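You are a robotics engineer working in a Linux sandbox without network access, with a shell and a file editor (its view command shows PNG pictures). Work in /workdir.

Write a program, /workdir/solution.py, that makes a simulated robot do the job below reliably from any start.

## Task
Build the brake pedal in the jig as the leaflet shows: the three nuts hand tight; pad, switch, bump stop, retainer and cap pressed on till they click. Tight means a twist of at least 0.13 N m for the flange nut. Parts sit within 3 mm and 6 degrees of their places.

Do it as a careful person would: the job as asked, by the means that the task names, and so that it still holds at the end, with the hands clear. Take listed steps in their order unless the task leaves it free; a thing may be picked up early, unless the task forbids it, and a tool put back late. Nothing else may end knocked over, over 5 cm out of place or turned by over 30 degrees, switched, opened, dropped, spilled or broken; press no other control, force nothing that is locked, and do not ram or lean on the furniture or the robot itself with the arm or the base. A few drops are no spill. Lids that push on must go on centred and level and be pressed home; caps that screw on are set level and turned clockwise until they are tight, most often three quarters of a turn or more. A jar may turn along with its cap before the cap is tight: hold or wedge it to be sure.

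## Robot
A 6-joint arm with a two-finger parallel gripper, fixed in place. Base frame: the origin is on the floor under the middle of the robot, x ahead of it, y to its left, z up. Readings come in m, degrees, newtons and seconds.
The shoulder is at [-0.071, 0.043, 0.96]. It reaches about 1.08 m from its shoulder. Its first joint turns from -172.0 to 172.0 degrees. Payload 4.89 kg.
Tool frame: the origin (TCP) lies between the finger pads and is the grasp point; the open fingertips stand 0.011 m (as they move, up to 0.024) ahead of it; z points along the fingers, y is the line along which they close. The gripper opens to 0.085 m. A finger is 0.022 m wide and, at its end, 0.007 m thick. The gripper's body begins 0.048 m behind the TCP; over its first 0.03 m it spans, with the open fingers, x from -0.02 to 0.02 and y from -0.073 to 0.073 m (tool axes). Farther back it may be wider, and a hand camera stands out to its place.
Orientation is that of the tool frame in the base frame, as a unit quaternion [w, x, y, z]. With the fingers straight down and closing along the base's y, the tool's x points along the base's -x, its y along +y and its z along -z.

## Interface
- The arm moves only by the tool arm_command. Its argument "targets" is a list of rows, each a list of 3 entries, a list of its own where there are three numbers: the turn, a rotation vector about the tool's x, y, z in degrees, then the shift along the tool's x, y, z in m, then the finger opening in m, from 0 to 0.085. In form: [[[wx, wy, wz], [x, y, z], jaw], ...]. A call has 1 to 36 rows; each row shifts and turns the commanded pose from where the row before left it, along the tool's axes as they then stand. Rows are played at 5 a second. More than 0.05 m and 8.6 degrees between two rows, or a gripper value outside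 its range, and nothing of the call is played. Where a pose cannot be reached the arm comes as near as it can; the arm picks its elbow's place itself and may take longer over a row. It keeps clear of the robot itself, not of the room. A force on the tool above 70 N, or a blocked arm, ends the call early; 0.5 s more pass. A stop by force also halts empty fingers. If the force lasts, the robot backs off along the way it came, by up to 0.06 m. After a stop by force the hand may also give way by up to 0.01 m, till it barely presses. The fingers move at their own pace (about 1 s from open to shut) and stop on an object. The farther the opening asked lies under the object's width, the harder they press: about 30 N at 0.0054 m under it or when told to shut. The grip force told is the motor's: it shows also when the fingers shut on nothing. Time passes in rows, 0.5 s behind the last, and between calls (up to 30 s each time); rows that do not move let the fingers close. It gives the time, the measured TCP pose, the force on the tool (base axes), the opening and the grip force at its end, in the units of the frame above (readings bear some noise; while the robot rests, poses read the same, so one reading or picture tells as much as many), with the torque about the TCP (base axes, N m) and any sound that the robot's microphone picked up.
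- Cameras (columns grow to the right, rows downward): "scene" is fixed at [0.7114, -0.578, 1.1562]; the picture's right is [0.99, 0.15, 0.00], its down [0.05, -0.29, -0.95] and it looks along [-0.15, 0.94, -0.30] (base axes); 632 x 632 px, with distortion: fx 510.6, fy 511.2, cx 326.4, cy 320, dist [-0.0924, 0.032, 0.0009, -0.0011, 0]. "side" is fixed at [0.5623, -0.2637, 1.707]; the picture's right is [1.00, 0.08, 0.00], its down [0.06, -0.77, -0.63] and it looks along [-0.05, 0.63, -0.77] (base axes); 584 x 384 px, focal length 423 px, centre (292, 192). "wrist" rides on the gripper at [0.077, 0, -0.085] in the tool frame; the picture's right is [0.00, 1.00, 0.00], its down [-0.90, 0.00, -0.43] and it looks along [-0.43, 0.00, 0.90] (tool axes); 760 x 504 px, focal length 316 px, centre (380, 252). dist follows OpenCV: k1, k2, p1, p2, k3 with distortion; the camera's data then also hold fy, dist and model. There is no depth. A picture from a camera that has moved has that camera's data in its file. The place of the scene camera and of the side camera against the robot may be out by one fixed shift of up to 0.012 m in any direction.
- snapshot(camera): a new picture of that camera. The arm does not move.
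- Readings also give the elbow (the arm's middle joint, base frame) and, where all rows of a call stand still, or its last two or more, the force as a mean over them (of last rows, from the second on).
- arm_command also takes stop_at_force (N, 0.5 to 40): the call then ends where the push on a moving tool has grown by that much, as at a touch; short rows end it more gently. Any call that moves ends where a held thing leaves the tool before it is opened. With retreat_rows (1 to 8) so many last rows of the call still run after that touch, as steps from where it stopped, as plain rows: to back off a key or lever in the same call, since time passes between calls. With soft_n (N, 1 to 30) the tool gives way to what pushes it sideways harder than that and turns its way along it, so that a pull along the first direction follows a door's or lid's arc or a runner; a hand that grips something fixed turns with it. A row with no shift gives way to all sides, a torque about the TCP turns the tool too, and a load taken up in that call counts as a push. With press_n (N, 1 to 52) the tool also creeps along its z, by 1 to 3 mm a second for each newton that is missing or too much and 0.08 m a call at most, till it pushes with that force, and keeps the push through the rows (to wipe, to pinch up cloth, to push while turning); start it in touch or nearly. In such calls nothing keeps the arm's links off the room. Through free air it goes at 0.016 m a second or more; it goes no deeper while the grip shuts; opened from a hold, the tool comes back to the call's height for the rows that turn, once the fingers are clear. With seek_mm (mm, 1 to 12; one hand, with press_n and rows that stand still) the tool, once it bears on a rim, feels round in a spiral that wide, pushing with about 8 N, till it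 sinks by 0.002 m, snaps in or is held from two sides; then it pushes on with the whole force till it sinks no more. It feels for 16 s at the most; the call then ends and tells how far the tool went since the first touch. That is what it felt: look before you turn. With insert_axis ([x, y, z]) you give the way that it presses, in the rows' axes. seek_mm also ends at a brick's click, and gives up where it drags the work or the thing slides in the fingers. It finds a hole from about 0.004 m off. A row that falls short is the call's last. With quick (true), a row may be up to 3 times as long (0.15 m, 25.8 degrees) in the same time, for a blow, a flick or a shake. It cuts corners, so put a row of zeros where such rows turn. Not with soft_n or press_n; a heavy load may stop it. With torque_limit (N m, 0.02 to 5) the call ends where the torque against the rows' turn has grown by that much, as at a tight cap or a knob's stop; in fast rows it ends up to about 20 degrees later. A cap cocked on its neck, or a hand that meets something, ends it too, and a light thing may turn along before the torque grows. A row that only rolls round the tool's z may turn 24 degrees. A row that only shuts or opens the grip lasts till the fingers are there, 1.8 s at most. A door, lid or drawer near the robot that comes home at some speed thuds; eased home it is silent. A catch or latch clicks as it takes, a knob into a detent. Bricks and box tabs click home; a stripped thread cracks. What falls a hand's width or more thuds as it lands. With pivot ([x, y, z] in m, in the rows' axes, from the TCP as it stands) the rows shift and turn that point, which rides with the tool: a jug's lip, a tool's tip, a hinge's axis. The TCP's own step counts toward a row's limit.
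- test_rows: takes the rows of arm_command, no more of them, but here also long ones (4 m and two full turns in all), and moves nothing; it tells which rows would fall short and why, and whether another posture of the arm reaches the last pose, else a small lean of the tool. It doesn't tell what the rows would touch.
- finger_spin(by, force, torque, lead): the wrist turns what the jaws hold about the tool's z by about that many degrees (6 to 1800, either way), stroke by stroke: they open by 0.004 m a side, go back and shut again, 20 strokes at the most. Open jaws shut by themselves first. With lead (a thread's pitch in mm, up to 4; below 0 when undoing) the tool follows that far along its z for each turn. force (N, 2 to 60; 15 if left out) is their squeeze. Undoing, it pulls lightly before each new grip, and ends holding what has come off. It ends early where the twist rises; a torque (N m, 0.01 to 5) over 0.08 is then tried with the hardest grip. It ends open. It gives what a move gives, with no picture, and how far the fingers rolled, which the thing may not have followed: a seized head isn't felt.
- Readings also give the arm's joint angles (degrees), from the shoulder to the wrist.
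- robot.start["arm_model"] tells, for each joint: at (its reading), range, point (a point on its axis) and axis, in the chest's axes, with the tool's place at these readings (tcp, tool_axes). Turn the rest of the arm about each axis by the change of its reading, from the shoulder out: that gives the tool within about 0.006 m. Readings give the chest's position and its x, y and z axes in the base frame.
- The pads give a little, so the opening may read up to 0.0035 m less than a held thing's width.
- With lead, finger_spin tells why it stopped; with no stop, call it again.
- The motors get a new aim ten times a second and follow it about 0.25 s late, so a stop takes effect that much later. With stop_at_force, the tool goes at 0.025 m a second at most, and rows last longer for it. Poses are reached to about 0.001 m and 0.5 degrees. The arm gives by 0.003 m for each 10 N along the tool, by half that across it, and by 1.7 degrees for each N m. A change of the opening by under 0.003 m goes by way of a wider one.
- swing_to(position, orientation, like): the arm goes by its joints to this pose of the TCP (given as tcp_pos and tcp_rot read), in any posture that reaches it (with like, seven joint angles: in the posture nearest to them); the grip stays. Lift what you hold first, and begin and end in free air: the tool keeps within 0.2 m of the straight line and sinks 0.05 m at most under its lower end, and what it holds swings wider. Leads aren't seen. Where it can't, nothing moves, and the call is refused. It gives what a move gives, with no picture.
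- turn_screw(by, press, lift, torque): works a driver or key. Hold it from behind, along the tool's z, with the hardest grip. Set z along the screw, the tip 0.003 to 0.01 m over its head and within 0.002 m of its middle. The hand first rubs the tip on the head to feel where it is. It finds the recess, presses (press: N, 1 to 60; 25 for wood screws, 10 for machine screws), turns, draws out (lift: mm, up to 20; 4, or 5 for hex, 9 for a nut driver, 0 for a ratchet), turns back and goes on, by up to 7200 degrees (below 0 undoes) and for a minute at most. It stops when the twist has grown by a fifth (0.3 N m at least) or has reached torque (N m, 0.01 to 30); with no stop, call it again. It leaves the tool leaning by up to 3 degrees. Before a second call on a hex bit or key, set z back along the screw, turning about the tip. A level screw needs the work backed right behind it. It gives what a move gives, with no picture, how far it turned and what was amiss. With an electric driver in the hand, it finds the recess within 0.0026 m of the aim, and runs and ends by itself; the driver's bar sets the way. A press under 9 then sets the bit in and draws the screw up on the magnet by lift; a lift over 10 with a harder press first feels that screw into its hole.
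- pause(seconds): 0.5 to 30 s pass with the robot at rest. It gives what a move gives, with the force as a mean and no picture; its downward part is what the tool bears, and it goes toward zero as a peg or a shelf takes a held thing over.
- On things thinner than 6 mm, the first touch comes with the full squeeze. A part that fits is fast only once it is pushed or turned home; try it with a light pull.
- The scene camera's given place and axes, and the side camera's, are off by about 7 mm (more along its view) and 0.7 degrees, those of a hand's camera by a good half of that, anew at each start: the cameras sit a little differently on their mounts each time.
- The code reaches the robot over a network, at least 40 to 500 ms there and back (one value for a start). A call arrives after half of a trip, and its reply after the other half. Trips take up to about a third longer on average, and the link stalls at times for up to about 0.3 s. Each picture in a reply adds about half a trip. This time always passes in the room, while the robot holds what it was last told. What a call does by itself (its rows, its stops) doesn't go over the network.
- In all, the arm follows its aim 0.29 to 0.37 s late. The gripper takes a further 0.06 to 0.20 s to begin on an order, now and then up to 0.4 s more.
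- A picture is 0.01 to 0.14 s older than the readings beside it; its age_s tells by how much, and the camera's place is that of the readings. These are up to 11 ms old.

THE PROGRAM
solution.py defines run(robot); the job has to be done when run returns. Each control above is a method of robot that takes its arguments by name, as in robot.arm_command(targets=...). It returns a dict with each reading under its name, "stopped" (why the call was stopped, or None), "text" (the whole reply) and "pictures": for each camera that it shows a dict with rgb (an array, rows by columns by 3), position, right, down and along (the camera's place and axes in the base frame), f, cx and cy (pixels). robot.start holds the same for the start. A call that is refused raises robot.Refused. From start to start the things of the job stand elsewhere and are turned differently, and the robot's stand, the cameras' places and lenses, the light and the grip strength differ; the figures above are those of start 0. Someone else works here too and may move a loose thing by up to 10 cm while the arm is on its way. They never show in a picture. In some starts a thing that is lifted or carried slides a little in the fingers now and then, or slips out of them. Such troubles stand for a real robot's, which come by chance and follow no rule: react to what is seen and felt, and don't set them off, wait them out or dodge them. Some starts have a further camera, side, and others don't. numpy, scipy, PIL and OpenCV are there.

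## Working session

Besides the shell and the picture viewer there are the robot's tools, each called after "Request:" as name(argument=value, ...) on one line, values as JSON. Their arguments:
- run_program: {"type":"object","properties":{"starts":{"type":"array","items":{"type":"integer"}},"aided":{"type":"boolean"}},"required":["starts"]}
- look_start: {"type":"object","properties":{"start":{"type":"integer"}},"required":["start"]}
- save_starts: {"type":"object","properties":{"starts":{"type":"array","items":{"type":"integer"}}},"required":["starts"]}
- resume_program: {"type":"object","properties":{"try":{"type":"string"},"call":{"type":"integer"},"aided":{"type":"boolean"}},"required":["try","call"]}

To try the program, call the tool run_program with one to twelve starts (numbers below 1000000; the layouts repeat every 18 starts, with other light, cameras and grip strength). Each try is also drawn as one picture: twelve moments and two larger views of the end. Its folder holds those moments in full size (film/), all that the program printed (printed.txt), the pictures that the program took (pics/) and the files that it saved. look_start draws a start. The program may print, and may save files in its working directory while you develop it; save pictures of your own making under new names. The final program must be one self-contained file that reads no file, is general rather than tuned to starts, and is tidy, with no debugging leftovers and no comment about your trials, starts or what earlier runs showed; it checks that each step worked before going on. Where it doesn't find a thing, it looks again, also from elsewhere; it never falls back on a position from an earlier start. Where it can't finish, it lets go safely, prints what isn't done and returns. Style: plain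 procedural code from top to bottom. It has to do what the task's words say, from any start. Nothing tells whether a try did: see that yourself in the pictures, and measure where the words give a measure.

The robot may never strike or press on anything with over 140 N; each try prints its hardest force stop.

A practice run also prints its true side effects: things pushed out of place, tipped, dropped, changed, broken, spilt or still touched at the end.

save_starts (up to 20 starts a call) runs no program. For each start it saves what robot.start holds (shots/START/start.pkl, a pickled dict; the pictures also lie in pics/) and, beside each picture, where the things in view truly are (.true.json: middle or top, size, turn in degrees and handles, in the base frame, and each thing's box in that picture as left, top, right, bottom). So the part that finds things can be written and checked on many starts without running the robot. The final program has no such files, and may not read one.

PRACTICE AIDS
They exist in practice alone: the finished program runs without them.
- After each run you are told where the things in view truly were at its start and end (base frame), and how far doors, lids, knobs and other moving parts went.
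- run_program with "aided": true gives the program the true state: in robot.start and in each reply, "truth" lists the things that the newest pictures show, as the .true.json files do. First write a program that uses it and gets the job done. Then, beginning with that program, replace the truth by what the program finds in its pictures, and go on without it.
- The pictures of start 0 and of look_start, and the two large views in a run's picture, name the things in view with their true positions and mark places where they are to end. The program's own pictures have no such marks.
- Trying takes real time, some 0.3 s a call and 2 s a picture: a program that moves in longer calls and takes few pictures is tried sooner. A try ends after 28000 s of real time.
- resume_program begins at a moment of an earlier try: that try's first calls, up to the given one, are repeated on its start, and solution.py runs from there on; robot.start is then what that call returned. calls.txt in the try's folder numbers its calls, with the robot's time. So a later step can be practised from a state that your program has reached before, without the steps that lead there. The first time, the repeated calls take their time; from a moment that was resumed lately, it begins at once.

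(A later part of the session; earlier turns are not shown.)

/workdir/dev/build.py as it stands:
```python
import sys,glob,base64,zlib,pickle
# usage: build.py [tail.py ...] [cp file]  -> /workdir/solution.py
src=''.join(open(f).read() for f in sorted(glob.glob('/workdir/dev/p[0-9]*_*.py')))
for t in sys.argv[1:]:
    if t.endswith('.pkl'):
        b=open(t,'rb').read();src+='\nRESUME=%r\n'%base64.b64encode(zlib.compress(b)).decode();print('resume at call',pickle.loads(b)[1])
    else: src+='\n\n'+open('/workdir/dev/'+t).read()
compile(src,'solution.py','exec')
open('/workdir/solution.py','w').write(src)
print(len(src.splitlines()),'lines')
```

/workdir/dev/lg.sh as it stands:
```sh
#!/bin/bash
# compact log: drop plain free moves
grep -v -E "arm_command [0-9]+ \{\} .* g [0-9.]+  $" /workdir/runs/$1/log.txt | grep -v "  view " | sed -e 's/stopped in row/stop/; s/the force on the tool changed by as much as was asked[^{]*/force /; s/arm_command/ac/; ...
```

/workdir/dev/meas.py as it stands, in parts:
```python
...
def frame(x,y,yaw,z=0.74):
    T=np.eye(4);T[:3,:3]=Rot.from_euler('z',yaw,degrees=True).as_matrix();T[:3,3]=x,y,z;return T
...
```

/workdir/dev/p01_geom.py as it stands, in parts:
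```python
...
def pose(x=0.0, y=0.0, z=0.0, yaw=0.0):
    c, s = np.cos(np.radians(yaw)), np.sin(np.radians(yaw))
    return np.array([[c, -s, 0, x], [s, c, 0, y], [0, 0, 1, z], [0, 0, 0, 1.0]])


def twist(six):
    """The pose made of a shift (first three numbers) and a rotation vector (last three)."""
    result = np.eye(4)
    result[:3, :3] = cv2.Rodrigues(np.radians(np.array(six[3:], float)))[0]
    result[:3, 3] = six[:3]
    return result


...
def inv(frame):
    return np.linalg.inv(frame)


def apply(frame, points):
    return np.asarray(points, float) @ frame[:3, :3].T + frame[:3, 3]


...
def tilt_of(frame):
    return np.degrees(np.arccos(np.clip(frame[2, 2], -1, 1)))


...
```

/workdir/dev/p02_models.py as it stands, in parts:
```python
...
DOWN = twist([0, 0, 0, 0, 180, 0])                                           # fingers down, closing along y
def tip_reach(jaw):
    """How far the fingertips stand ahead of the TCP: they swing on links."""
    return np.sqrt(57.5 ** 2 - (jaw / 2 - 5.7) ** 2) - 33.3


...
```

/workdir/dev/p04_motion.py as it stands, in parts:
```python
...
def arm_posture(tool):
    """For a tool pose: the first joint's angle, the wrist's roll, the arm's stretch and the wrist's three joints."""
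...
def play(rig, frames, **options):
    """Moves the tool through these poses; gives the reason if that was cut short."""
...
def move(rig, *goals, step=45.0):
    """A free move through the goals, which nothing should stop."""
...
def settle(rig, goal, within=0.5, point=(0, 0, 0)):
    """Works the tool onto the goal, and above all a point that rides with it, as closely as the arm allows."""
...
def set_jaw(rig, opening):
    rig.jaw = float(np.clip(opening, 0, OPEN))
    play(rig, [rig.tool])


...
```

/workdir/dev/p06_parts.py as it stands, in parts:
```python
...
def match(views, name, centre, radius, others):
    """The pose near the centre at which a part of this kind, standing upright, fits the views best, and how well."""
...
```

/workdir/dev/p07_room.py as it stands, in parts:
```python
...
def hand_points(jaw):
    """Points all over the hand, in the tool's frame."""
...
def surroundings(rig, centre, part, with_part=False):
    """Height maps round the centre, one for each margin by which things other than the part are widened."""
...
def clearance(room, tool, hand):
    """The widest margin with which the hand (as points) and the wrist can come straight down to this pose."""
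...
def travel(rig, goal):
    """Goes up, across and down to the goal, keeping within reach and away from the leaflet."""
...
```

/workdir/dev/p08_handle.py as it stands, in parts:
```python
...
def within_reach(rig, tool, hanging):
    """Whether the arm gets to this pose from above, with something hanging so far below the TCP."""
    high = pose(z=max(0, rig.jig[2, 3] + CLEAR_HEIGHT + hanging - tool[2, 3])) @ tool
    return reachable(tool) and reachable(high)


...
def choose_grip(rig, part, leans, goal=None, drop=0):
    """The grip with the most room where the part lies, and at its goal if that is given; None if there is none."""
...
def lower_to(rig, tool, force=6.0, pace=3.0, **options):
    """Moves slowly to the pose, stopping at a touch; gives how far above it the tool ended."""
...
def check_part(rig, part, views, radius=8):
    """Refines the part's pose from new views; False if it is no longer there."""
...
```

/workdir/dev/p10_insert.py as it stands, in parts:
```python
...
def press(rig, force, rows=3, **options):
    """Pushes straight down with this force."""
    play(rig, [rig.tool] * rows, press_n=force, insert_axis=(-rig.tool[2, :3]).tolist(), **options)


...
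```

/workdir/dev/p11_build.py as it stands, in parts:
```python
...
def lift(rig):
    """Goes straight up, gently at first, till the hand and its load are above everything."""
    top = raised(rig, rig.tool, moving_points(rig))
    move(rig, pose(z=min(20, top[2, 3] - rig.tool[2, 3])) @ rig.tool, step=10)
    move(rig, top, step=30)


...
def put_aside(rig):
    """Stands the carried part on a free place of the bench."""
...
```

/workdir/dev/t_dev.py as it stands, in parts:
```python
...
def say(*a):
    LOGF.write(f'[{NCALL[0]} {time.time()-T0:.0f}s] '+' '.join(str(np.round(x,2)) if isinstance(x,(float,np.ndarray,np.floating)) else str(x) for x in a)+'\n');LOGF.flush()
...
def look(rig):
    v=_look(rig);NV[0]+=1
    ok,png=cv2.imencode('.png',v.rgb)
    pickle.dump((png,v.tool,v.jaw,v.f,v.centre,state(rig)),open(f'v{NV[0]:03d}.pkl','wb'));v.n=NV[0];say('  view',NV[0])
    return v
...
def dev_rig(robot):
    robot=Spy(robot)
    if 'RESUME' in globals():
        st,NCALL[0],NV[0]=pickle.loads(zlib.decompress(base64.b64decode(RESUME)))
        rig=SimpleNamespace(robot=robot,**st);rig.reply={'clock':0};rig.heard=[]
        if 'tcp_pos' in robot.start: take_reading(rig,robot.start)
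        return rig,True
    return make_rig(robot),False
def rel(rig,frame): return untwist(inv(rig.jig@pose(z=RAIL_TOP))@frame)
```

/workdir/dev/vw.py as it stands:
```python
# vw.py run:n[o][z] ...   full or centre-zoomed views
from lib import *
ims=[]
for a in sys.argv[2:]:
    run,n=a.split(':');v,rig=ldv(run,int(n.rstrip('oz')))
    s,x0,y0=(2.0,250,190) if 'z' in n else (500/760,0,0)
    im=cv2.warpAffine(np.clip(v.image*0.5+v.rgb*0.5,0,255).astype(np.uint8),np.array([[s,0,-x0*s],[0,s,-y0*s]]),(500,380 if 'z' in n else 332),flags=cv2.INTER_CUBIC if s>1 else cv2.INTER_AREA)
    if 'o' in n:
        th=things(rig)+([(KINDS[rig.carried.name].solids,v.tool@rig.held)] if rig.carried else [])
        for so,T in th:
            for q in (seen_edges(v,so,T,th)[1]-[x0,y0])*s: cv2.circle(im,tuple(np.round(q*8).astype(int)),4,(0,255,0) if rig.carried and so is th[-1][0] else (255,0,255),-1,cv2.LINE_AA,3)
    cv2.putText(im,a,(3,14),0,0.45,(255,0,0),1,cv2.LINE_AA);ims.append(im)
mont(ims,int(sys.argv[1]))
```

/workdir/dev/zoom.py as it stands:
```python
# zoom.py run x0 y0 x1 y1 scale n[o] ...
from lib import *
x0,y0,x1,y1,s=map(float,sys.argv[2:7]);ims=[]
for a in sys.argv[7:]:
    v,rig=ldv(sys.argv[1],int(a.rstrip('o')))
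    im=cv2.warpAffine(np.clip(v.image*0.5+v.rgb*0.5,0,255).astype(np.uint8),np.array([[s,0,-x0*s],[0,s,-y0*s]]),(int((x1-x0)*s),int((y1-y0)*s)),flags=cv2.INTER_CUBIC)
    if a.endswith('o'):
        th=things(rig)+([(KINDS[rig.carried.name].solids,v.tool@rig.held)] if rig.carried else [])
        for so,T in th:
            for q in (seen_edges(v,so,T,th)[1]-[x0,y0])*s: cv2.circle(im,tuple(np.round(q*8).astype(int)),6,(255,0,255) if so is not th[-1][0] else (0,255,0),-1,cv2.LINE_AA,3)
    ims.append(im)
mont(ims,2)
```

```bash
cd /workdir/dev; for s in 7 8 17; do echo "== $s"; ./lg.sh 027_start$s 230 | sed -n '/STEP 1 /,$p' | head -40; done
```

```text
== 7
[62 445s] === STEP 1 washer
[62 445s] part at [ 360.53 -148.57  -10.      0.      0.   -179.93]
[62 445s] grip True {'width': 25.8, 'lean': 0, 'rank': 0, 'opening': 37.8, 'margin': (4.897428585155624)} 80.0
[65 449s]   > ac 11 {'stop_at_force': 6.0} p [573.7 295.6 774.5] F [-0.2, 0.0, -0.3] T [0.0, -0.01, -0.03] w 38.1 g 0.1  
[68 451s]   > ac 1 {} p [572.9 297.6 773.7] F [-0.7, -0.8, -0.1] T [-0.03, 0.02, 0.01] w 25.2 g 40.4  {'mean force': [0.03, -0.11, 0.06]}
[68 451s] held 25.2
[70 454s] placing 2.42 [  -0.03    0.32    5.96   -0.     -0.   -149.93]
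[73 461s]   held moved [-0.42  0.04  0.01 -0.16 -0.38 -0.  ] (0.6474950550961037, 100)
[73 461s]   goal moved [ 0.33 -0.45  0.03 -0.01 -0.01  0.11]
[80 466s]   > ac 8 {'stop_at_force': 5.0} p [425.1 657.2 868.9] F [0.3, -0.1, -0.5] T [0.02, 0.0, 0.02] w 25.2 g 40.8  
[80 466s]   gate 85 [ 0.77  0.29 79.19 -0.02] False
[81 468s]   > ac 9 {'stop_at_force': 5.0} p [424.2 657.6 848.1] F [-0.2, 0.0, -0.8] T [0.0, -0.04, 0.03] w 25.2 g 40.3  
[83 471s]   > ac 8 {'stop_at_force': 5.0} p [424.5 656.7 841.3] F [-0.4, 2.6, 0.6] T [0.05, 0.03, -0.02] w 25.2 g 41.0  
[83 471s]   gate 55.5 [ 0.13 -0.24 51.59 -0.02] False
[84 474s]   > ac 13 {'stop_at_force': 5.0} p [424.3 656.7 810.2] F [-0.5, 0.2, 0.6] T [0.02, 0.01, 0.01] w 25.2 g 41.1  
[84 474s]   fed [ 0.06 -0.36 20.49 -0.02] [-0.5  0.2  0.6]
[85 475s]   > ac 1 {} p [424.3 656.7 810.2] F [0.1, 0.1, -0.1] T [-0.01, -0.01, 0.01] w 32.0 g 0.1  {'mean force': [-0.02, 0.26, 0.18]}
[88 477s] IN PLACE washer [ 0.17  0.23  0.17 -0.09  0.02  0.  ] (0.8706355063557518, 90) 0.78
[88 477s] CHECKPOINT done1 call 88 clock 195.6
[88 477s] === STEP 2 lower bush
[88 477s] part at [ 202.54 -180.84  -22.      0.     -0.     45.08]
[88 477s] grip True {'width': 18, 'lean': 0, 'rank': 0, 'opening': 30, 'margin': (4.89742841948696)} -150.0
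[93 482s]   > ac 11 {'stop_at_force': 6.0} p [438.  385.7 769. ] F [0.4, 0.3, 1.1] T [0.02, -0.01, 0.02] w 30.4 g 0.0  
[95 483s]   > ac 1 {} p [439.  387.3 770.4] F [0.0, -0.2, 0.4] T [0.03, -0.02, -0.01] w 17.4 g 41.3  {'mean force': [-0.07, -0.03, 0.09]}
[95 483s] held 17.4
[97 486s] placing 2.45 [-0.03  0.32  7.96  0.    0.   75.07]
[100 490s]   held moved [-0.61 -0.   -0.26 -0.11  0.1   0.  ] (0.655272615150025, 116)
[100 490s]   goal moved [ 0.41 -0.28  0.03 -0.   -0.    0.  ]
[102 492s]   > ac 7 {'stop_at_force': 5.0} p [424.  656.5 878.4] F [-0.8, 0.6, 0.3] T [-0.03, -0.02, 0.02] w 17.4 g 40.9  
[102 492s]   gate 83 [-0.21 -0.54 78.26  0.16] False
[103 494s]   > ac 9 {'stop_at_force': 5.0} p [424.7 657.  857.5] F [0.9, 0.2, 1.3] T [0.0, 0.0, 0.0] w 17.4 g 40.9  
[109 498s]   > ac 7 {'stop_at_force': 5.0} p [424.7 657.  850.1] F [-1.8, -0.3, -0.2] T [0.03, 0.07, -0.01] w 17.4 g 41.0  
[109 498s]   gate 53.5 [ 0.38 -0.11 49.96  0.1 ] False
[110 503s]   > ac 17 {'stop_at_force': 5.0} p [424.7 656.8 808.4] F [-1.3, 3.5, 0.5] T [0.02, 0.01, 0.0] w 17.4 g 40.7  
[111 504s]   fed [ 0.    0.    8.16 -0.41] [-1.2  3.9  0.7]
[112 505s]   > ac 1 {} p [425.1 656.7 807.2] F [-1.0, 0.5, 0.2] T [-0.01, -0.01, 0.04] w 24.5 g 0.0  {'mean force': [-0.53, 0.76, 0.1]}
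[115 507s] IN PLACE lower bush [-0.44 -0.23  0.31  0.28 -0.17 -0.  ] (0.7085768276051982, 165) 0.7
[115 507s] CHECKPOINT done2 call 115 clock 236.6
[115 507s] === STEP 3 bump stop
[115 507s] part at [596.6   41.57 -22.     0.    -0.    45.08]
== 8
[70 499s] === STEP 1 washer
[70 499s] part at [ 366.07 -159.53  -12.19  -49.92   -0.02 -172.89]
[70 500s] grip True {'width': 25.8, 'lean': 0, 'rank': 1, 'opening': 37.8, 'margin': (4.913675971676605)} -0.0
[76 507s]   > ac 11 {'stop_at_force': 6.0} p [474.2 171.  773.5] F [-0.6, -0.4, 0.4] T [-0.01, 0.01, 0.0] w 37.7 g 0.1  
[79 509s]   > ac 2 {'stop_at_force': 3.0} p [472.8 171.  769.7] F [0.0, 0.7, 0.1] T [-0.05, -0.01, -0.04] w 37.7 g 0.1 stop 2: force 
[80 510s]   > ac 1 {} p [473.6 170.5 770.8] F [2.1, -0.7, 3.7] T [0.01, 0.01, 0.01] w 24.7 g 21.0  {'mean force': [1.29, 0.02, 2.05]}
[80 510s] held 24.7
[82 512s]   > ac 7 {} p [473.4 170.2 882.6] F [-0.3, -0.7, 0.7] T [0.01, 0.0, 0.01] w 0.0 g 17.2 stop 7: the held thing left the tool; the commanded pose is now the measured one {'heard': 'thud'}
[82 512s] SLIPPED [ 379.74 -159.69  120.71   -0.03 -148.     -0.25]
[82 512s] CHECKPOINT slip82 call 82 clock 224.4
[84 513s] part at [ 419.88 -152.61  -10.73  -11.17   -0.   -179.61]
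[84 514s] grip True {'width': 25.8, 'lean': 0, 'rank': 1, 'opening': 37.8, 'margin': (4.969231527232162)} 20.0
[88 518s]   > ac 11 {'stop_at_force': 6.0} p [508.3 145.  777.5] F [-0.9, 0.2, -0.5] T [0.0, -0.02, 0.0] w 38.0 g 0.1  
[90 519s]   > ac 2 {'stop_at_force': 3.0} p [509.1 144.3 774.8] F [0.4, -0.9, 0.7] T [0.02, 0.01, 0.01] w 38.0 g 0.4 stop 2: force 
[91 520s]   > ac 1 {} p [509.1 143.9 777.9] F [-2.2, -1.1, 8.1] T [0.01, 0.04, 0.0] w 0.0 g 11.3  {'mean force': [-0.85, -1.5, 5.69]}
[92 521s]   > ac 1 {} p [509.2 143.9 777.9] F [-0.2, 0.9, 0.5] T [0.0, 0.01, 0.01] w 37.9 g 0.1  {'mean force': [0.1, -0.03, 0.25]}
[93 522s] MISSED 37.9
[99 530s] part at [362.72 -78.44 -22.     0.     0.    45.  ]
[99 530s] grip True {'width': 25.8, 'lean': 0, 'rank': 1, 'opening': 37.8, 'margin': (4.913675971676606)} 150.0
[103 535s] MISSED 38.4
[109 542s] part at [362.81 -78.31 -22.     0.     0.    45.  ]
[109 542s] grip True {'width': 25.8, 'lean': 0, 'rank': 1, 'opening': 37.8, 'margin': (4.913675971676606)} 150.0
[112 547s] MISSED 38.1
[118 553s] part at [362.93 -78.4  -22.     0.     0.    45.  ]
[118 553s] grip True {'width': 25.8, 'lean': 0, 'rank': 1, 'opening': 37.8, 'margin': (4.913675971676606)} 150.0
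[120 557s] MISSED 37.4
[126 565s] part at [362.89 -78.26 -22.     0.     0.    45.  ]
[126 566s] grip True {'width': 25.8, 'lean': 0, 'rank': 1, 'opening': 37.8, 'margin': (4.913675971676606)} 150.0
[128 569s] MISSED 38.4
[134 576s] part at [362.75 -78.43 -22.     0.     0.    45.  ]
[134 576s] grip True {'width': 25.8, 'lean': 0, 'rank': 1, 'opening': 37.8, 'margin': (4.913675971676606)} 150.0
[136 579s] MISSED 37.6
[142 586s] part at [362.83 -78.36 -22.     0.     0.    45.  ]
[142 586s] grip True {'width': 25.8, 'lean': 0, 'rank': 1, 'opening': 37.8, 'margin': (4.913675971676606)} 150.0
[145 590s] MISSED 38.7
[151 596s] part at [362.89 -78.4  -22.     0.     0.    45.  ]
[151 596s] grip True {'width': 25.8, 'lean': 0, 'rank': 1, 'opening': 37.8, 'margin': (4.913675971676606)} 150.0
[154 600s] MISSED 37.6
[154 600s] Traceback (most recent call last):
  File "solution.py", line 1605, in run
== 17
[64 448s] === STEP 1 washer
[64 448s] part at [ 351.9  -152.37  -13.19   46.4     0.07 -173.74]
[64 448s] grip True {'width': 25.8, 'lean': 0, 'rank': 1, 'opening': 37.8, 'margin': 1.5} -0.0
[70 453s]   > ac 11 {'stop_at_force': 6.0} p [523.3 133.5 771. ] F [1.1, 0.4, 0.7] T [0.02, -0.01, -0.03] w 37.7 g 0.1  
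[72 454s]   > ac 2 {'stop_at_force': 3.0} p [524.8 132.4 770.9] F [-0.2, 0.1, 0.3] T [0.01, -0.04, -0.01] w 37.7 g 0.1 stop 2: force 
[73 455s]   > ac 1 {} p [524.6 133.5 773.3] F [-2.9, 2.8, 7.8] T [0.01, 0.0, -0.02] w 0.0 g 22.9  {'mean force': [-2.14, 1.95, 6.17]}
[74 456s]   > ac 1 {} p [524.6 133.5 773.5] F [-0.7, -0.5, -0.1] T [-0.02, 0.03, 0.0] w 38.1 g 0.1  {'mean force': [-0.04, 0.13, 0.68]}
[75 456s] MISSED 38.1
[75 456s] part at [ 398.2  -154.34  -18.      0.     -0.   -179.82]
[75 457s] grip True {'width': 25.8, 'lean': 0, 'rank': 1, 'opening': 37.8, 'margin': 3} -0.0
[81 461s]   > ac 11 {'stop_at_force': 6.0} p [563.3  90.5 769.4] F [0.3, -0.5, -0.6] T [-0.01, 0.02, -0.02] w 38.1 g 0.0  
[83 462s]   > ac 2 {'stop_at_force': 3.0} p [562.7  92.6 766.9] F [0.3, -0.9, 0.0] T [-0.01, 0.03, -0.02] w 38.1 g 0.1 stop 2: force 
[84 463s]   > ac 1 {} p [562.1  92.2 769.9] F [-2.6, -0.1, 9.1] T [0.0, 0.07, -0.03] w 0.1 g 23.0  {'mean force': [-2.07, -0.16, 7.14]}
[85 464s]   > ac 1 {} p [561.9  92.3 769.9] F [-1.1, -0.3, -0.1] T [-0.01, 0.0, 0.02] w 38.0 g 0.1  {'mean force': [0.01, -0.14, 0.72]}
[86 464s] MISSED 38.0
[114 500s] Traceback (most recent call last):
  File "solution.py", line 1605, in run
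    fit_part(rig,STEPS[k]);checkpoint(rig,f'done{k}')
    ~~~~~~~~^^^^^^^^^^^^^^
  File "solution.py", line 1517, in fit_part
    fetch(rig, job)
    ~~~~~^^^^^^^^^^
  File "solution.py", line 1446, in fetch
    part = next_part(rig, job)
  File "solution.py", line 1439, in next_part
    raise Trouble(f"the {job.name} was not found")
<run_path>.Trouble: the washer was not found
```

```bash
cd /workdir/dev; ls ../runs/027_start7 | head -60; grep -n "view" ../runs/027_start7/log.txt | sed -n 1,30p; cat ../runs/027_start7/printed.txt | head -30
```

```text
calls.txt
cp_done0.pkl
cp_done1.pkl
cp_done10.pkl
cp_done11.pkl
cp_done12.pkl
cp_done2.pkl
cp_done3.pkl
cp_done4.pkl
cp_done5.pkl
cp_done6.pkl
cp_done7.pkl
cp_done8.pkl
cp_done9.pkl
cp_prepared.pkl
film
film.png
log.txt
pics
printed.txt
solution.py
v001.pkl
v002.pkl
v003.pkl
v004.pkl
v005.pkl
v006.pkl
v007.pkl
v008.pkl
v009.pkl
v010.pkl
v011.pkl
v012.pkl
v013.pkl
v014.pkl
v015.pkl
v016.pkl
v017.pkl
v018.pkl
v019.pkl
v020.pkl
v021.pkl
v022.pkl
v023.pkl
v024.pkl
v025.pkl
v026.pkl
v027.pkl
v028.pkl
v029.pkl
v030.pkl
v031.pkl
v032.pkl
v033.pkl
v034.pkl
v035.pkl
v036.pkl
v037.pkl
v038.pkl
v039.pkl
1:[2 2s]   view 1
2:[4 11s]   view 2
3:[6 23s]   view 3
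4:[8 27s]   view 4
5:[10 30s]   view 5
6:[13 36s]   view 6
7:[15 39s]   view 7
9:[20 46s]   view 8
10:[22 53s]   view 9
11:[24 56s]   view 10
12:[26 58s]   view 11
13:[28 60s]   view 12
14:[30 62s]   view 13
15:[32 65s]   view 14
16:[34 67s]   view 15
17:[36 69s]   view 16
18:[38 71s]   view 17
19:[40 73s]   view 18
20:[42 420s]   view 19
21:[44 422s]   view 20
22:[46 425s]   view 21
30:[49 430s]   view 22
38:[55 438s]   view 23
49:[62 444s]   view 24
56:[64 447s]   view 25
67:[73 461s]   view 26
87:[88 477s]   view 27
95:[91 481s]   view 28
106:[100 490s]   view 29
126:[115 507s]   view 30
FAILED 13 Trouble('the washer was not found')
```

```bash
cd /workdir/dev
cat > t_d.py <<'E'
def run(robot):
    global VERBOSE
    rig,resumed=dev_rig(robot)
    VERBOSE=True
    try:
        ws=[p for p in rig.parts if p.name=='washer']
        for p in ws: say(rel(rig,p.frame))
        part=min(ws,key=lambda p:tilt_of(p.frame))
        variants=[('a',32,0,[24],None),('b',32,0.5,[24],None),('c',32,0,[24],3),('d',32,0,[22.5],None),('e',32,0,[28,24.8],None),('f',32,0,[0],None),('g',32,0,[20],5),('a',32,0,[24],None),('h',32,0,[24,0],None)]
        for name,opening,up,closes,pn in variants:
            say('=== VARIANT',name)
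            grip=choose_grip(rig,part,(0,))
            tool=part.frame@grip.tool
            rig.jaw=opening
            travel(rig,pose(z=32)@tool);settle(rig,pose(z=32)@tool,1.0)
            say('seen',check_part(rig,part,[look(rig)]),rel(rig,part.frame))
            tool=part.frame@grip.tool
            settle(rig,pose(z=4)@tool,0.6)
            lower_to(rig,pose(z=-5)@tool,2.0,1.0)
            say('tip z over seat',rig.tool[2,3]-tip_reach(opening)-part.frame[2,3])
            if up: move(rig,pose(z=up)@rig.tool)
            for c in closes:
                rig.jaw=c
                if pn: press(rig,pn,4)
                else: play(rig,[rig.tool]*3)
                say('closed',c,rig.width,rig.reply['grip_force'],'tip',rig.tool[2,3]-tip_reach(rig.width)-part.frame[2,3])
            at=rig.tool.copy()
            move(rig,pose(z=25)@rig.tool,step=10)
            say('lifted',rig.width,rig.reply['grip_force'])
            look(rig)
            if rig.width>closes[-1]+0.3 and rig.reply['grip_force']>1.5 and rig.width>20:
                say('HELD')
                rig.carried,rig.held,rig.grip=part,inv(at)@part.frame,grip
                part.frame=None
                lift(rig)
                put_aside(rig)
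                rig.jaw=32
            else:
                say('NOT HELD');set_jaw(rig,32)
        print('END')
    except Exception as e:
        say(traceback.format_exc());print('FAILED',repr(e)[:150]);look(rig)
E
python build.py t_dev.py t_d.py ../runs/027_start17/cp_prepared.pkl
```

```text
resume at call 46
1636 lines
```

Request:
resume_program(try="027_start17", call=46, aided=true)

```text
start 17: the program ran to its end; ended at 205 s after 64 calls; force stops 0; side effects: none; picture: runs/028_start17/film.png
truly, at the start (base frame, m): pedal housing middle [0.354, 0.71, 0.786], turned 41.0 degrees; bare pedal arm middle [0.298, 0.344, 0.763], turned -53.0 degrees; thrust washer middle [0.531, 0.125, 0.751], turned -50.0 degrees; flanged bush middle [0.781, 0.183, 0.748], turned 32.0 degrees; spacer tube middle [0.671, 0.038, 0.768], turned -167.0 degrees; thrust washer middle [0.563, 0.091, 0.745], turned -42.0 degrees; flanged bush middle [0.521, 0.184, 0.748], turned -36.0 degrees; spacer tube middle [0.684, 0.149, 0.768], turned -99.0 degrees; push rod middle [0.13, 0.514, 0.745], turned -143.0 degrees; spring sleeve middle [0.637, 0.139, 0.748], turned 96.0 degrees; return spring middle [0.824, 0.354, 0.747], turned -15.0 degrees; housing cover middle [0.188, 0.601, 0.751], turned -52.0 degrees; ribbed pad middle [0.735, -0.096, 0.765], turned 151.0 degrees; rod retainer middle [0.649, 0.255, 0.746], turned -119.0 degrees; bump stop middle [0.649, 0.087, 0.754], turned -10.0 degrees; stop lamp switch middle [0.571, 0.009, 0.755], turned 147.0 degrees
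truly, at the end (base frame, m): pedal housing middle [0.354, 0.71, 0.786], turned 41.0 degrees; bare pedal arm middle [0.298, 0.344, 0.763], turned -53.0 degrees; thrust washer middle [0.531, 0.125, 0.751], turned -50.0 degrees; flanged bush middle [0.781, 0.183, 0.748], turned 32.0 degrees; spacer tube middle [0.671, 0.038, 0.768], turned -167.0 degrees; thrust washer middle [0.569, 0.096, 0.745], turned -44.0 degrees; flanged bush middle [0.521, 0.184, 0.748], turned -36.0 degrees; spacer tube middle [0.684, 0.149, 0.768], turned -99.0 degrees; push rod middle [0.13, 0.514, 0.745], turned -143.0 degrees; spring sleeve middle [0.637, 0.139, 0.748], turned 96.0 degrees; return spring middle [0.824, 0.354, 0.747], turned -15.0 degrees; housing cover middle [0.188, 0.601, 0.751], turned -52.0 degrees; ribbed pad middle [0.735, -0.096, 0.765], turned 151.0 degrees; rod retainer middle [0.649, 0.255, 0.746], turned -119.0 degrees; bump stop middle [0.649, 0.087, 0.754], turned -10.0 degrees; stop lamp switch middle [0.571, 0.009, 0.755], turned 147.0 degrees
FAILED Trouble('a free move was stopped: stopped in row 4: the held thing left the tool; the commanded pose is now the measured one')
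```

```bash
cd /workdir/dev; cut -c1-230 ../runs/028_start17/log.txt | head -40; python vw.py 2 028_start17:22oz 028_start17:23oz
```

```text
[46 36s] [ 398.2  -154.34  -18.      0.     -0.   -179.82]
[46 36s] [ 351.9  -152.37  -13.19   46.4     0.07 -173.74]
[46 36s] === VARIANT a
[47 36s]   > arm_command 4 {} p [563.1  90.  802.7] F [-0.9, 0.0, 0.6] T [0.01, -0.01, 0.04] w 31.8 g 0.1  
[48 37s]   view 22
[48 37s] seen True [ 397.64 -153.61  -18.      0.     -0.   -179.82]
[49 37s]   > arm_command 1 {} p [564.3  91.4 774.1] F [0.3, -0.2, -0.9] T [-0.01, 0.01, 0.01] w 31.8 g 0.0  
[50 38s]   > arm_command 1 {} p [562.9  90.8 773.4] F [-0.8, 0.0, 0.3] T [-0.03, -0.02, -0.01] w 31.8 g 0.0  
[51 38s]   > arm_command 1 {} p [562.6  91.7 774.7] F [0.1, -0.4, 0.1] T [0.0, 0.0, 0.0] w 31.8 g 0.1  
[52 39s]   > arm_command 10 {'stop_at_force': 2.0} p [561.2  92.7 767.4] F [0.3, 0.1, -0.1] T [0.04, 0.03, -0.02] w 31.8 g 0.1 stopped in row 10: the force on the tool changed by as much as was asked; the commanded po 
[52 39s] tip z over seat 0.15
[53 40s]   > arm_command 3 {} p [561.6  92.5 768.9] F [-0.4, -0.6, 4.4] T [0.0, 0.0, -0.02] w 24.4 g 0.9  {'mean force': [-0.89, -0.25, 2.87]}
[53 40s] closed 24 24.4 0.9 tip 1.08
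[54 40s]   > arm_command 6 {} p [560.8  92.9 792.8] F [-0.5, 0.1, -0.7] T [0.01, -0.02, -0.02] w 23.8 g 0.1  
[54 40s] lifted 23.8 0.1
[55 41s]   view 23
[55 41s] NOT HELD
[56 41s]   > arm_command 1 {} p [560.9  92.8 792.8] F [-0.3, 0.4, 0.6] T [-0.02, 0.0, -0.02] w 31.7 g 0.1  {'mean force': [-0.07, -0.21, -0.25]}
[56 41s] === VARIANT b
[57 42s]   > arm_command 1 {} p [562.9  91.4 802.1] F [0.1, 0.6, -0.7] T [0.01, 0.0, -0.01] w 31.7 g 0.1  
[58 42s]   view 24
[58 42s] seen True [ 398.11 -153.1   -18.      0.     -0.   -179.82]
[59 43s]   > arm_command 1 {} p [563.4  91.9 773.7] F [-0.6, -0.1, -0.1] T [-0.02, 0.0, -0.02] w 31.7 g 0.0  
[60 44s]   > arm_command 9 {'stop_at_force': 2.0} p [563.9  91.3 767.4] F [-0.1, 0.2, 0.7] T [0.01, 0.0, 0.01] w 31.7 g 0.0 stopped in row 9: the force on the tool changed by as much as was asked; the commanded pos 
[60 44s] tip z over seat 0.15
[61 44s]   > arm_command 1 {} p [564.   91.3 767.4] F [0.1, -0.1, -0.1] T [0.02, 0.0, 0.03] w 31.7 g 0.1  
[62 45s]   > arm_command 3 {} p [563.7  91.3 768.1] F [-0.2, 0.5, 2.2] T [0.03, -0.02, -0.01] w 24.8 g 2.0  {'mean force': [-0.29, -0.05, 1.72]}
[62 45s] closed 24 24.8 2.0 tip 0.31
[63 45s]   > arm_command 6 {} p [563.6  91.7 792.9] F [-0.3, 0.2, -0.3] T [-0.02, -0.01, 0.0] w 23.7 g 0.1  
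[63 45s] lifted 23.7 0.1
[64 46s]   view 25
[64 46s] NOT HELD
[65 47s]   > arm_command 1 {} p [563.6  91.7 792.7] F [0.4, 0.4, 0.0] T [-0.01, -0.01, 0.02] w 31.4 g 0.1  {'mean force': [-0.02, -0.07, 0.09]}
[65 47s] === VARIANT c
[66 47s]   > arm_command 1 {} p [563.2  92.6 801.7] F [-0.8, -0.6, 1.0] T [0.01, -0.05, -0.02] w 31.4 g 0.1  
[67 48s]   view 26
[67 48s] seen True [ 397.78 -152.51  -18.      0.     -0.   -179.82]
[68 48s]   > arm_command 1 {} p [563.6  91.7 773.5] F [-0.2, 0.3, 0.1] T [0.03, 0.0, 0.01] w 31.4 g 0.0  
[69 48s]   > arm_command 1 {} p [563.6  92.4 773.9] F [-0.3, -0.8, 0.3] T [0.0, 0.02, 0.02] w 31.4 g 0.1  
[70 49s]   > arm_command 9 {'stop_at_force': 2.0} p [563.7  92.4 767.3] F [-0.3, 0.4, -0.4] T [0.01, 0.01, -0.02] w 31.4 g 0.0 stopped in row 9: the force on the tool changed by as much as was asked; the commanded pos 
```

View /workdir/m.png

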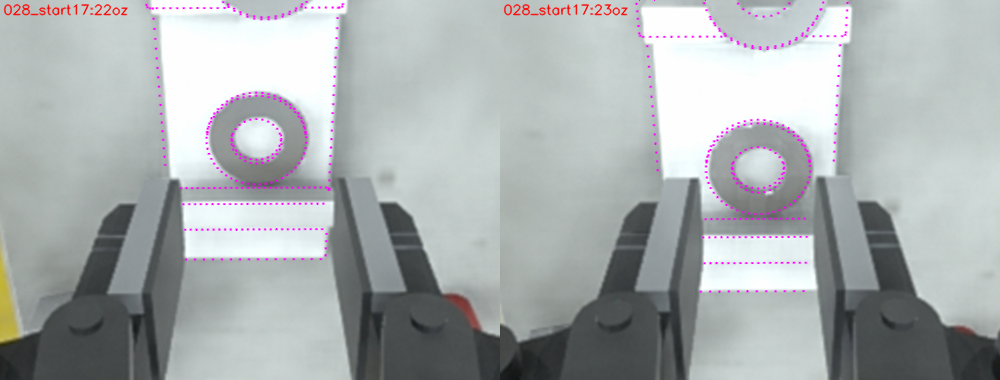

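```bash
cd /workdir/dev; cut -c1-200 ../runs/028_start17/log.txt | sed -n '40,100p' | grep -v "{} p.*g 0.[01]  $"; python zoom.py 028_start17 300 220 460 340 3 23 25 27 29
```

```text
[70 49s]   > arm_command 9 {'stop_at_force': 2.0} p [563.7  92.4 767.3] F [-0.3, 0.4, -0.4] T [0.01, 0.01, -0.02] w 31.4 g 0.0 stopped in row 9: the force on the tool changed by as much as was asked; 
[70 49s] tip z over seat 0.05
[71 50s]   > arm_command 4 {'press_n': 3, 'insert_axis': [0.0033698989030329094, 0.0029399118026459214, 0.9999900002999913]} p [563.9  92.6 768.9] F [-0.2, 0.3, 3.4] T [0.02, -0.03, -0.01] w 24.2 g 1.
[71 50s] closed 24 24.2 1.3 tip 1.07
[72 51s]   > arm_command 6 {} p [563.7  92.4 792.9] F [0.3, 0.8, 0.3] T [-0.01, -0.01, -0.03] w 23.6 g 0.2  
[72 51s] lifted 23.6 0.2
[73 51s]   view 27
[73 51s] NOT HELD
[74 52s]   > arm_command 1 {} p [563.8  92.3 792.8] F [-0.3, -0.2, -0.8] T [0.01, 0.0, 0.0] w 31.4 g 0.1  {'mean force': [-0.23, 0.15, -0.06]}
[74 52s] === VARIANT d
[76 53s]   view 28
[76 53s] seen True [ 397.43 -151.66  -18.      0.     -0.   -179.82]
[80 55s]   > arm_command 10 {'stop_at_force': 2.0} p [564.3  92.2 767.3] F [-0.6, -0.5, 0.5] T [0.01, 0.01, 0.01] w 31.4 g 0.0 stopped in row 10: the force on the tool changed by as much as was asked;
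[80 55s] tip z over seat 0.05
[81 56s]   > arm_command 3 {} p [564.5  92.1 769.6] F [-0.5, -0.6, 5.5] T [0.07, -0.01, -0.04] w 22.4 g 0.2  {'mean force': [-0.78, 0.0, 4.91]}
[81 56s] closed 22.5 22.4 0.2 tip 1.68
[82 57s] lifted 22.4 0.1
[83 57s]   view 29
[83 57s] NOT HELD
[84 58s]   > arm_command 1 {} p [563.3  91.9 792. ] F [-0.6, 0.0, -0.1] T [0.0, 0.0, 0.04] w 32.5 g 0.2  {'mean force': [0.14, -0.04, -0.18]}
[84 58s] === VARIANT e
[86 59s]   view 30
[86 59s] seen True [ 397.62 -149.1   -18.      0.     -0.   -179.82]
[91 61s]   > arm_command 1 {} p [566.6  94.6 774.2] F [0.3, -0.5, 0.0] T [0.01, 0.02, 0.01] w 32.5 g 0.2  
[93 62s]   > arm_command 9 {'stop_at_force': 2.0} p [566.5  94.8 767.3] F [0.8, -0.3, -0.1] T [-0.02, 0.0, -0.01] w 32.5 g 0.0 stopped in row 9: the force on the tool changed by as much as was asked; 
[93 62s] tip z over seat 0.05
[94 63s]   > arm_command 3 {} p [566.5  94.8 767.6] F [0.1, 0.1, 0.7] T [0.01, 0.0, 0.0] w 28.5 g 0.6  {'mean force': [-0.48, -0.19, 0.86]}
[94 63s] closed 28 28.5 0.6 tip 0.05
[95 63s]   > arm_command 3 {} p [566.6  94.8 768.2] F [0.7, 0.4, 0.3] T [-0.01, -0.02, -0.01] w 24.9 g 0.2  {'mean force': [0.11, 0.07, 0.6]}
[95 63s] closed 24.8 24.9 0.2 tip 0.41
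[96 64s] lifted 24.9 0.1
[97 65s]   view 31
[97 65s] NOT HELD
[98 65s]   > arm_command 1 {} p [566.8  94.3 791.4] F [-0.1, -1.1, 0.3] T [0.0, -0.03, 0.02] w 31.8 g 0.1  {'mean force': [-0.01, -0.25, 0.21]}
[98 65s] === VARIANT f
[100 66s]   view 32
[100 66s] seen True [ 398.64 -148.86  -18.      0.     -0.   -179.82]
[107 69s]   > arm_command 10 {'stop_at_force': 2.0} p [566.1  95.  767.3] F [0.5, -0.4, 0.5] T [-0.01, 0.0, -0.03] w 31.8 g 0.0 stopped in row 10: the force on the tool changed by as much as was asked
[107 69s] tip z over seat 0.05
[108 71s]   > arm_command 3 {} p [566.7  95.2 769.8] F [0.7, 1.4, 6.3] T [0.03, 0.04, 0.02] w 0.0 g 23.0  {'mean force': [0.13, 0.72, 5.27]}
[108 71s] closed 0 0.0 23.0 tip 1.9
[109 71s]   > arm_command 6 {} p [566.6  95.  775.2] F [-0.9, 1.3, 0.5] T [-0.01, -0.02, 0.01] w 0.0 g 26.1 stopped in row 4: the held thing left the tool; the commanded pose is now the measured one 
```

View /workdir/m.png

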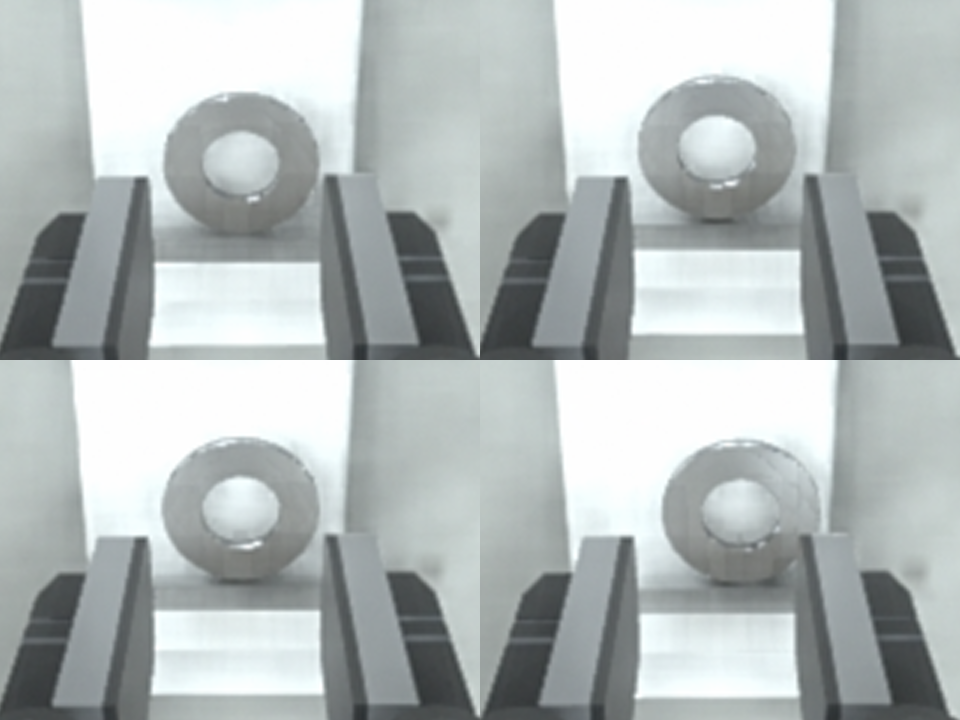

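```bash
cd /workdir/dev; cat > t_d.py <<'E'
def run(robot):
    global VERBOSE
    rig,resumed=dev_rig(robot)
    VERBOSE=False
    try:
        ws=[p for p in rig.parts if p.name=='washer']
        part=min(ws,key=lambda p:tilt_of(p.frame))
        variants=[(10,23.5),(20,23.5),(20,0),(35,23),(35,0),(20,22),(10,22),(30,24)]
        for pn,c in variants:
            say('=== VARIANT',pn,c)
            opening=32
            grip=choose_grip(rig,part,(0,))
            tool=part.frame@grip.tool
            rig.jaw=opening
            travel(rig,pose(z=32)@tool);settle(rig,pose(z=32)@tool,1.0)
            say('seen',check_part(rig,part,[look(rig)]),rel(rig,part.frame))
            tool=part.frame@grip.tool
            settle(rig,pose(z=4)@tool,0.6)
            lower_to(rig,pose(z=-5)@tool,2.0,1.0)
            tip=lambda:rig.tool[2,3]-tip_reach(rig.width)-part.frame[2,3]
            say('tip z over seat',tip())
            press(rig,pn,4)
            say('pressed',tip(),rig.force)
            rig.jaw=c
            press(rig,pn,5)
            say('closed',c,rig.width,rig.reply['grip_force'],'tip',tip(),rig.force)
            at=rig.tool.copy()
            st=play(rig,[pose(z=k)@rig.tool for k in (2,4,7,10,15,20,25,25,25,25,25,25,25,25)])
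            say('lifted',st,rig.width,rig.reply['grip_force'],tip())
            if st: play(rig,[rig.tool]);move(rig,pose(z=25)@at)
            look(rig)
            if rig.width>c+0.3 and rig.reply['grip_force']>1.5 and rig.width>20:
                say('HELD')
                rig.carried,rig.held,rig.grip=part,inv(at)@part.frame,grip
                part.frame=None
                lift(rig)
                say('up',rig.width,rig.reply['grip_force'])
                put_aside(rig)
                rig.jaw=32
            else:
                say('NOT HELD');set_jaw(rig,32)
        print('END')
    except Exception as e:
        say(traceback.format_exc());print('FAILED',repr(e)[:150]);look(rig)
E
python build.py t_dev.py t_d.py ../runs/027_start17/cp_prepared.pkl
```

```text
resume at call 46
1638 lines
```

Request:
resume_program(try="027_start17", call=46, aided=true)

```text
start 17: the program ran to its end; ended at 286 s after 112 calls; force stops 1, the hardest at 70 N; side effects: none; picture: runs/029_start17/film.png
truly, at the start (base frame, m): pedal housing middle [0.354, 0.71, 0.786], turned 41.0 degrees; bare pedal arm middle [0.298, 0.344, 0.763], turned -53.0 degrees; thrust washer middle [0.531, 0.125, 0.751], turned -50.0 degrees; flanged bush middle [0.781, 0.183, 0.748], turned 32.0 degrees; spacer tube middle [0.671, 0.038, 0.768], turned -167.0 degrees; thrust washer middle [0.563, 0.091, 0.745], turned -42.0 degrees; flanged bush middle [0.521, 0.184, 0.748], turned -36.0 degrees; spacer tube middle [0.684, 0.149, 0.768], turned -99.0 degrees; push rod middle [0.13, 0.514, 0.745], turned -143.0 degrees; spring sleeve middle [0.637, 0.139, 0.748], turned 96.0 degrees; return spring middle [0.824, 0.354, 0.747], turned -15.0 degrees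; housing cover middle [0.188, 0.601, 0.751], turned -52.0 degrees; ribbed pad middle [0.735, -0.096, 0.765], turned 151.0 degrees; rod retainer middle [0.649, 0.255, 0.746], turned -119.0 degrees; bump stop middle [0.649, 0.087, 0.754], turned -10.0 degrees; stop lamp switch middle [0.571, 0.009, 0.755], turned 147.0 degrees
truly, at the end (base frame, m): pedal housing middle [0.354, 0.71, 0.786], turned 41.0 degrees; bare pedal arm middle [0.298, 0.344, 0.763], turned -53.0 degrees; thrust washer middle [0.531, 0.125, 0.751], turned -50.0 degrees; flanged bush middle [0.781, 0.183, 0.748], turned 32.0 degrees; spacer tube middle [0.671, 0.038, 0.768], turned -167.0 degrees; thrust washer middle [0.437, 0.215, 0.741], turned 131.0 degrees; flanged bush middle [0.521, 0.184, 0.748], turned -36.0 degrees; spacer tube middle [0.684, 0.149, 0.768], turned -99.0 degrees; push rod middle [0.13, 0.514, 0.745], turned -143.0 degrees; spring sleeve middle [0.637, 0.139, 0.748], turned 96.0 degrees; return spring middle [0.824, 0.354, 0.747], turned -15.0 degrees; housing cover middle [0.188, 0.601, 0.751], turned -52.0 degrees; ribbed pad middle [0.735, -0.096, 0.765], turned 151.0 degrees; rod retainer middle [0.649, 0.255, 0.746], turned -119.0 degrees; bump stop middle [0.649, 0.087, 0.754], turned -10.0 degrees; stop lamp switch middle [0.571, 0.009, 0.755], turned 147.0 degrees
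END
```

```bash
cd /workdir/dev; grep -v "  > \|  view" ../runs/029_start17/log.txt | cut -c1-200
```

```text
[46 0s] === VARIANT 10 23.5
[49 2s] seen True [ 397.75 -153.63  -18.      0.     -0.   -179.82]
[53 4s] tip z over seat 0.18
[54 5s] pressed 0.04 [-1.9  0.7 10.3]
[55 6s] closed 23.5 24.3 2.1 tip 0.28 [-1.2  0.3 11.8]
[56 7s] lifted None 23.5 0.0 20.53
[57 8s] NOT HELD
[58 8s] === VARIANT 20 23.5
[60 9s] seen True [ 397.18 -151.91  -18.      0.     -0.   -179.82]
[67 12s] tip z over seat 0.26
[68 13s] pressed -1.04 [-2.8  5.6 16.8]
[69 14s] closed 23.5 26.7 13.9 tip -0.27 [-1.5  8.1 20.3]
[70 17s] lifted None 24.2 3.2 16.07
[71 17s] HELD
[73 19s] up 24.2 4.3
[73 20s] aside [ 220. -150.  -22.    0.    0.   -0.]
[79 28s] === VARIANT 20 0
[82 31s] seen True [ 219.47 -153.48  -22.     -0.     -0.      0.43]
[89 34s] tip z over seat 0.26
[90 35s] pressed 0.04 [-5.  -2.  19.9]
[91 36s] closed 0 0.2 26.1 tip 2.89 [1.  0.9 0.7]
[92 37s] lifted stopped in row 3: the held thing left the tool; the commanded pose is now the measured one 0.2 26.6 4.19
[95 39s] NOT HELD
[96 39s] === VARIANT 35 23
[98 41s] seen True [ 219.76 -153.79  -22.     -0.     -0.      0.43]
[100 42s] tip z over seat 0.04
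[101 42s] pressed -0.22 [-6.3 -1.5 33.6]
[102 43s] closed 23 25.8 10.7 tip -0.13 [-5.  -0.7 32.5]
[103 45s] lifted stopped in row 8: the held thing left the tool; the commanded pose is now the measured one 22.1 0.0 4.06
[106 46s] NOT HELD
[107 47s] === VARIANT 35 0
[111 49s] seen True [ 220.52 -154.99  -22.     -0.     -0.      0.43]
[115 51s] tip z over seat 0.26
[116 52s] pressed 0.11 [-7.7 -2.3 34.4]
[117 54s] closed 0 16.0 31.0 tip 1.76 [-3.9  8.  34.8]
[118 55s] lifted stopped in row 8: the held thing left the tool; the commanded pose is now the measured one 0.0 26.6 6.2
[121 57s] NOT HELD
[122 57s] === VARIANT 20 22
[124 59s] seen True [ 222.45 -155.94  -22.     -0.     -0.      0.43]
[127 60s] tip z over seat 0.14
[128 61s] pressed -0.07 [-4.  -0.8 19.7]
[129 62s] closed 22 22.3 1.7 tip 1.47 [-1.1 -1.8 19.3]
[130 64s] lifted stopped in row 3: the held thing left the tool; the commanded pose is now the measured one 21.8 0.0 1.85
[133 65s] NOT HELD
[134 66s] === VARIANT 10 22
[137 68s] seen True [ 222.32 -155.57  -22.     -0.      0.      0.43]
[139 69s] tip z over seat 0.1
[140 69s] pressed 0.05 [-1.9 -1.1  8.9]
[141 70s] closed 22 22.6 2.4 tip 1.59 [-2.7 -0.6 11.3]
[142 72s] lifted stopped in row 3: the held thing left the tool; the commanded pose is now the measured one 22.1 0.1 1.86
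[145 74s] NOT HELD
[146 74s] === VARIANT 30 24
[148 75s] seen True [ 221.65 -155.31  -22.     -0.      0.      0.43]
[151 77s] tip z over seat -0.04
[152 78s] pressed -0.23 [-6.2 -1.6 28.6]
[153 79s] closed 24 25.7 7.4 tip -0.14 [-6.2 -1.7 31. ]
[154 80s] lifted stopped in row 7: the held thing left the tool; the commanded pose is now the measured one 23.2 0.1 5.82
[157 82s] NOT HELD
```

```bash
cd /workdir/dev; cat > mkcp.py <<'E'
# mkcp.py RUN viewN -> /tmp/cp.pkl with the state at that view
import sys,pickle,re
run,n=sys.argv[1],int(sys.argv[2])
st=pickle.load(open(f'/workdir/runs/{run}/v{n:03d}.pkl','rb'))[5]
call=[int(re.match(r'\[(\d+)',l)[1]) for l in open(f'/workdir/runs/{run}/log.txt') if l.strip().endswith(f'view {n}')][0]
pickle.dump((st,call,n),open('/tmp/cp.pkl','wb'));print('call',call)
E
grep "view" ../runs/029_start17/log.txt | head; cat > t_d.py <<'E'
def run(robot):
    global VERBOSE
    rig,resumed=dev_rig(robot)
    VERBOSE=False
    try:
        ws=[p for p in rig.parts if p.name=='washer']
        part=min(ws,key=lambda p:tilt_of(p.frame))
        variants=[(50,2,23.5),(50,2,0),(50,0.5,23.5),(35,1,23.5),(50,3.5,23.5),(35,1,0)]
        for lean,beyond,c in variants:
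            say('=== VARIANT',lean,beyond,c)
            opening=32
            def toolfor(yaw): return pose(*part.frame[:3,3],yaw)@pose(beyond,0,0)@twist([0,0,0,0,-lean,0])@pose(yaw=180)@DOWN@pose(11,0,-tip_reach(25))
            room=surroundings(rig,part.frame[:3,3],part);hand=hand_points(opening)
            yaw=max([y for y in range(0,360,15) if within_reach(rig,toolfor(y),30)],key=lambda y:clearance(room,pose(z=1)@toolfor(y),hand)-abs(arm_posture(toolfor(y))[1])/180)
            tool=toolfor(yaw);say('yaw',yaw,clearance(room,pose(z=1)@tool,hand),tool[:3,:3].ravel())
            if not clearance(room,pose(z=1)@tool,hand): continue
            rig.jaw=opening
            travel(rig,pose(z=22)@tool);settle(rig,pose(z=22)@tool,1.0)
            say('seen',check_part(rig,part,[look(rig)]),rel(rig,part.frame))
            tool=toolfor(yaw)
            settle(rig,pose(z=4)@tool,0.5)
            lower_to(rig,pose(z=-5)@tool,2.0,1.0)
            tip=lambda:apply(pose(yaw=-yaw)@pose(*-part.frame[:3,3])@rig.tool,[-11,0,tip_reach(rig.width)])
            say('tip z over seat',tip())
            rig.jaw=c
            play(rig,[rig.tool]*3)
            say('closed',c,rig.width,rig.reply['grip_force'],'tip',tip(),rig.force)
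            at=rig.tool.copy()
            st=play(rig,[pose(z=k)@rig.tool for k in (2,4,7,10,15,20,25,25,25,25,25,25,25,25)])
            say('lifted',st,rig.width,rig.reply['grip_force'],tip())
            if st: play(rig,[rig.tool]);move(rig,pose(z=25)@at)
            look(rig)
            if rig.width>c+0.3 and rig.reply['grip_force']>1.5 and rig.width>20:
                say('HELD')
                move(rig,pose(z=150)@at);move(rig,pose(z=10)@at)
                say('again',rig.width,rig.reply['grip_force'])
                look(rig)
                lower_to(rig,pose(z=-2)@at,2.0,1.0)
            else:
                say('NOT HELD')
            set_jaw(rig,32);move(rig,pose(z=22)@at)
        print('END')
    except Exception as e:
        say(traceback.format_exc());print('FAILED',repr(e)[:150]);look(rig)
E
python mkcp.py 029_start17 26; python build.py t_dev.py t_d.py /tmp/cp.pkl
```

```text
[49 2s]   view 22
[57 8s]   view 23
[60 9s]   view 24
[71 17s]   view 25
[82 31s]   view 26
[95 39s]   view 27
[98 41s]   view 28
[106 46s]   view 29
[111 49s]   view 30
[121 57s]   view 31
call 82
resume at call 82
1638 lines
```

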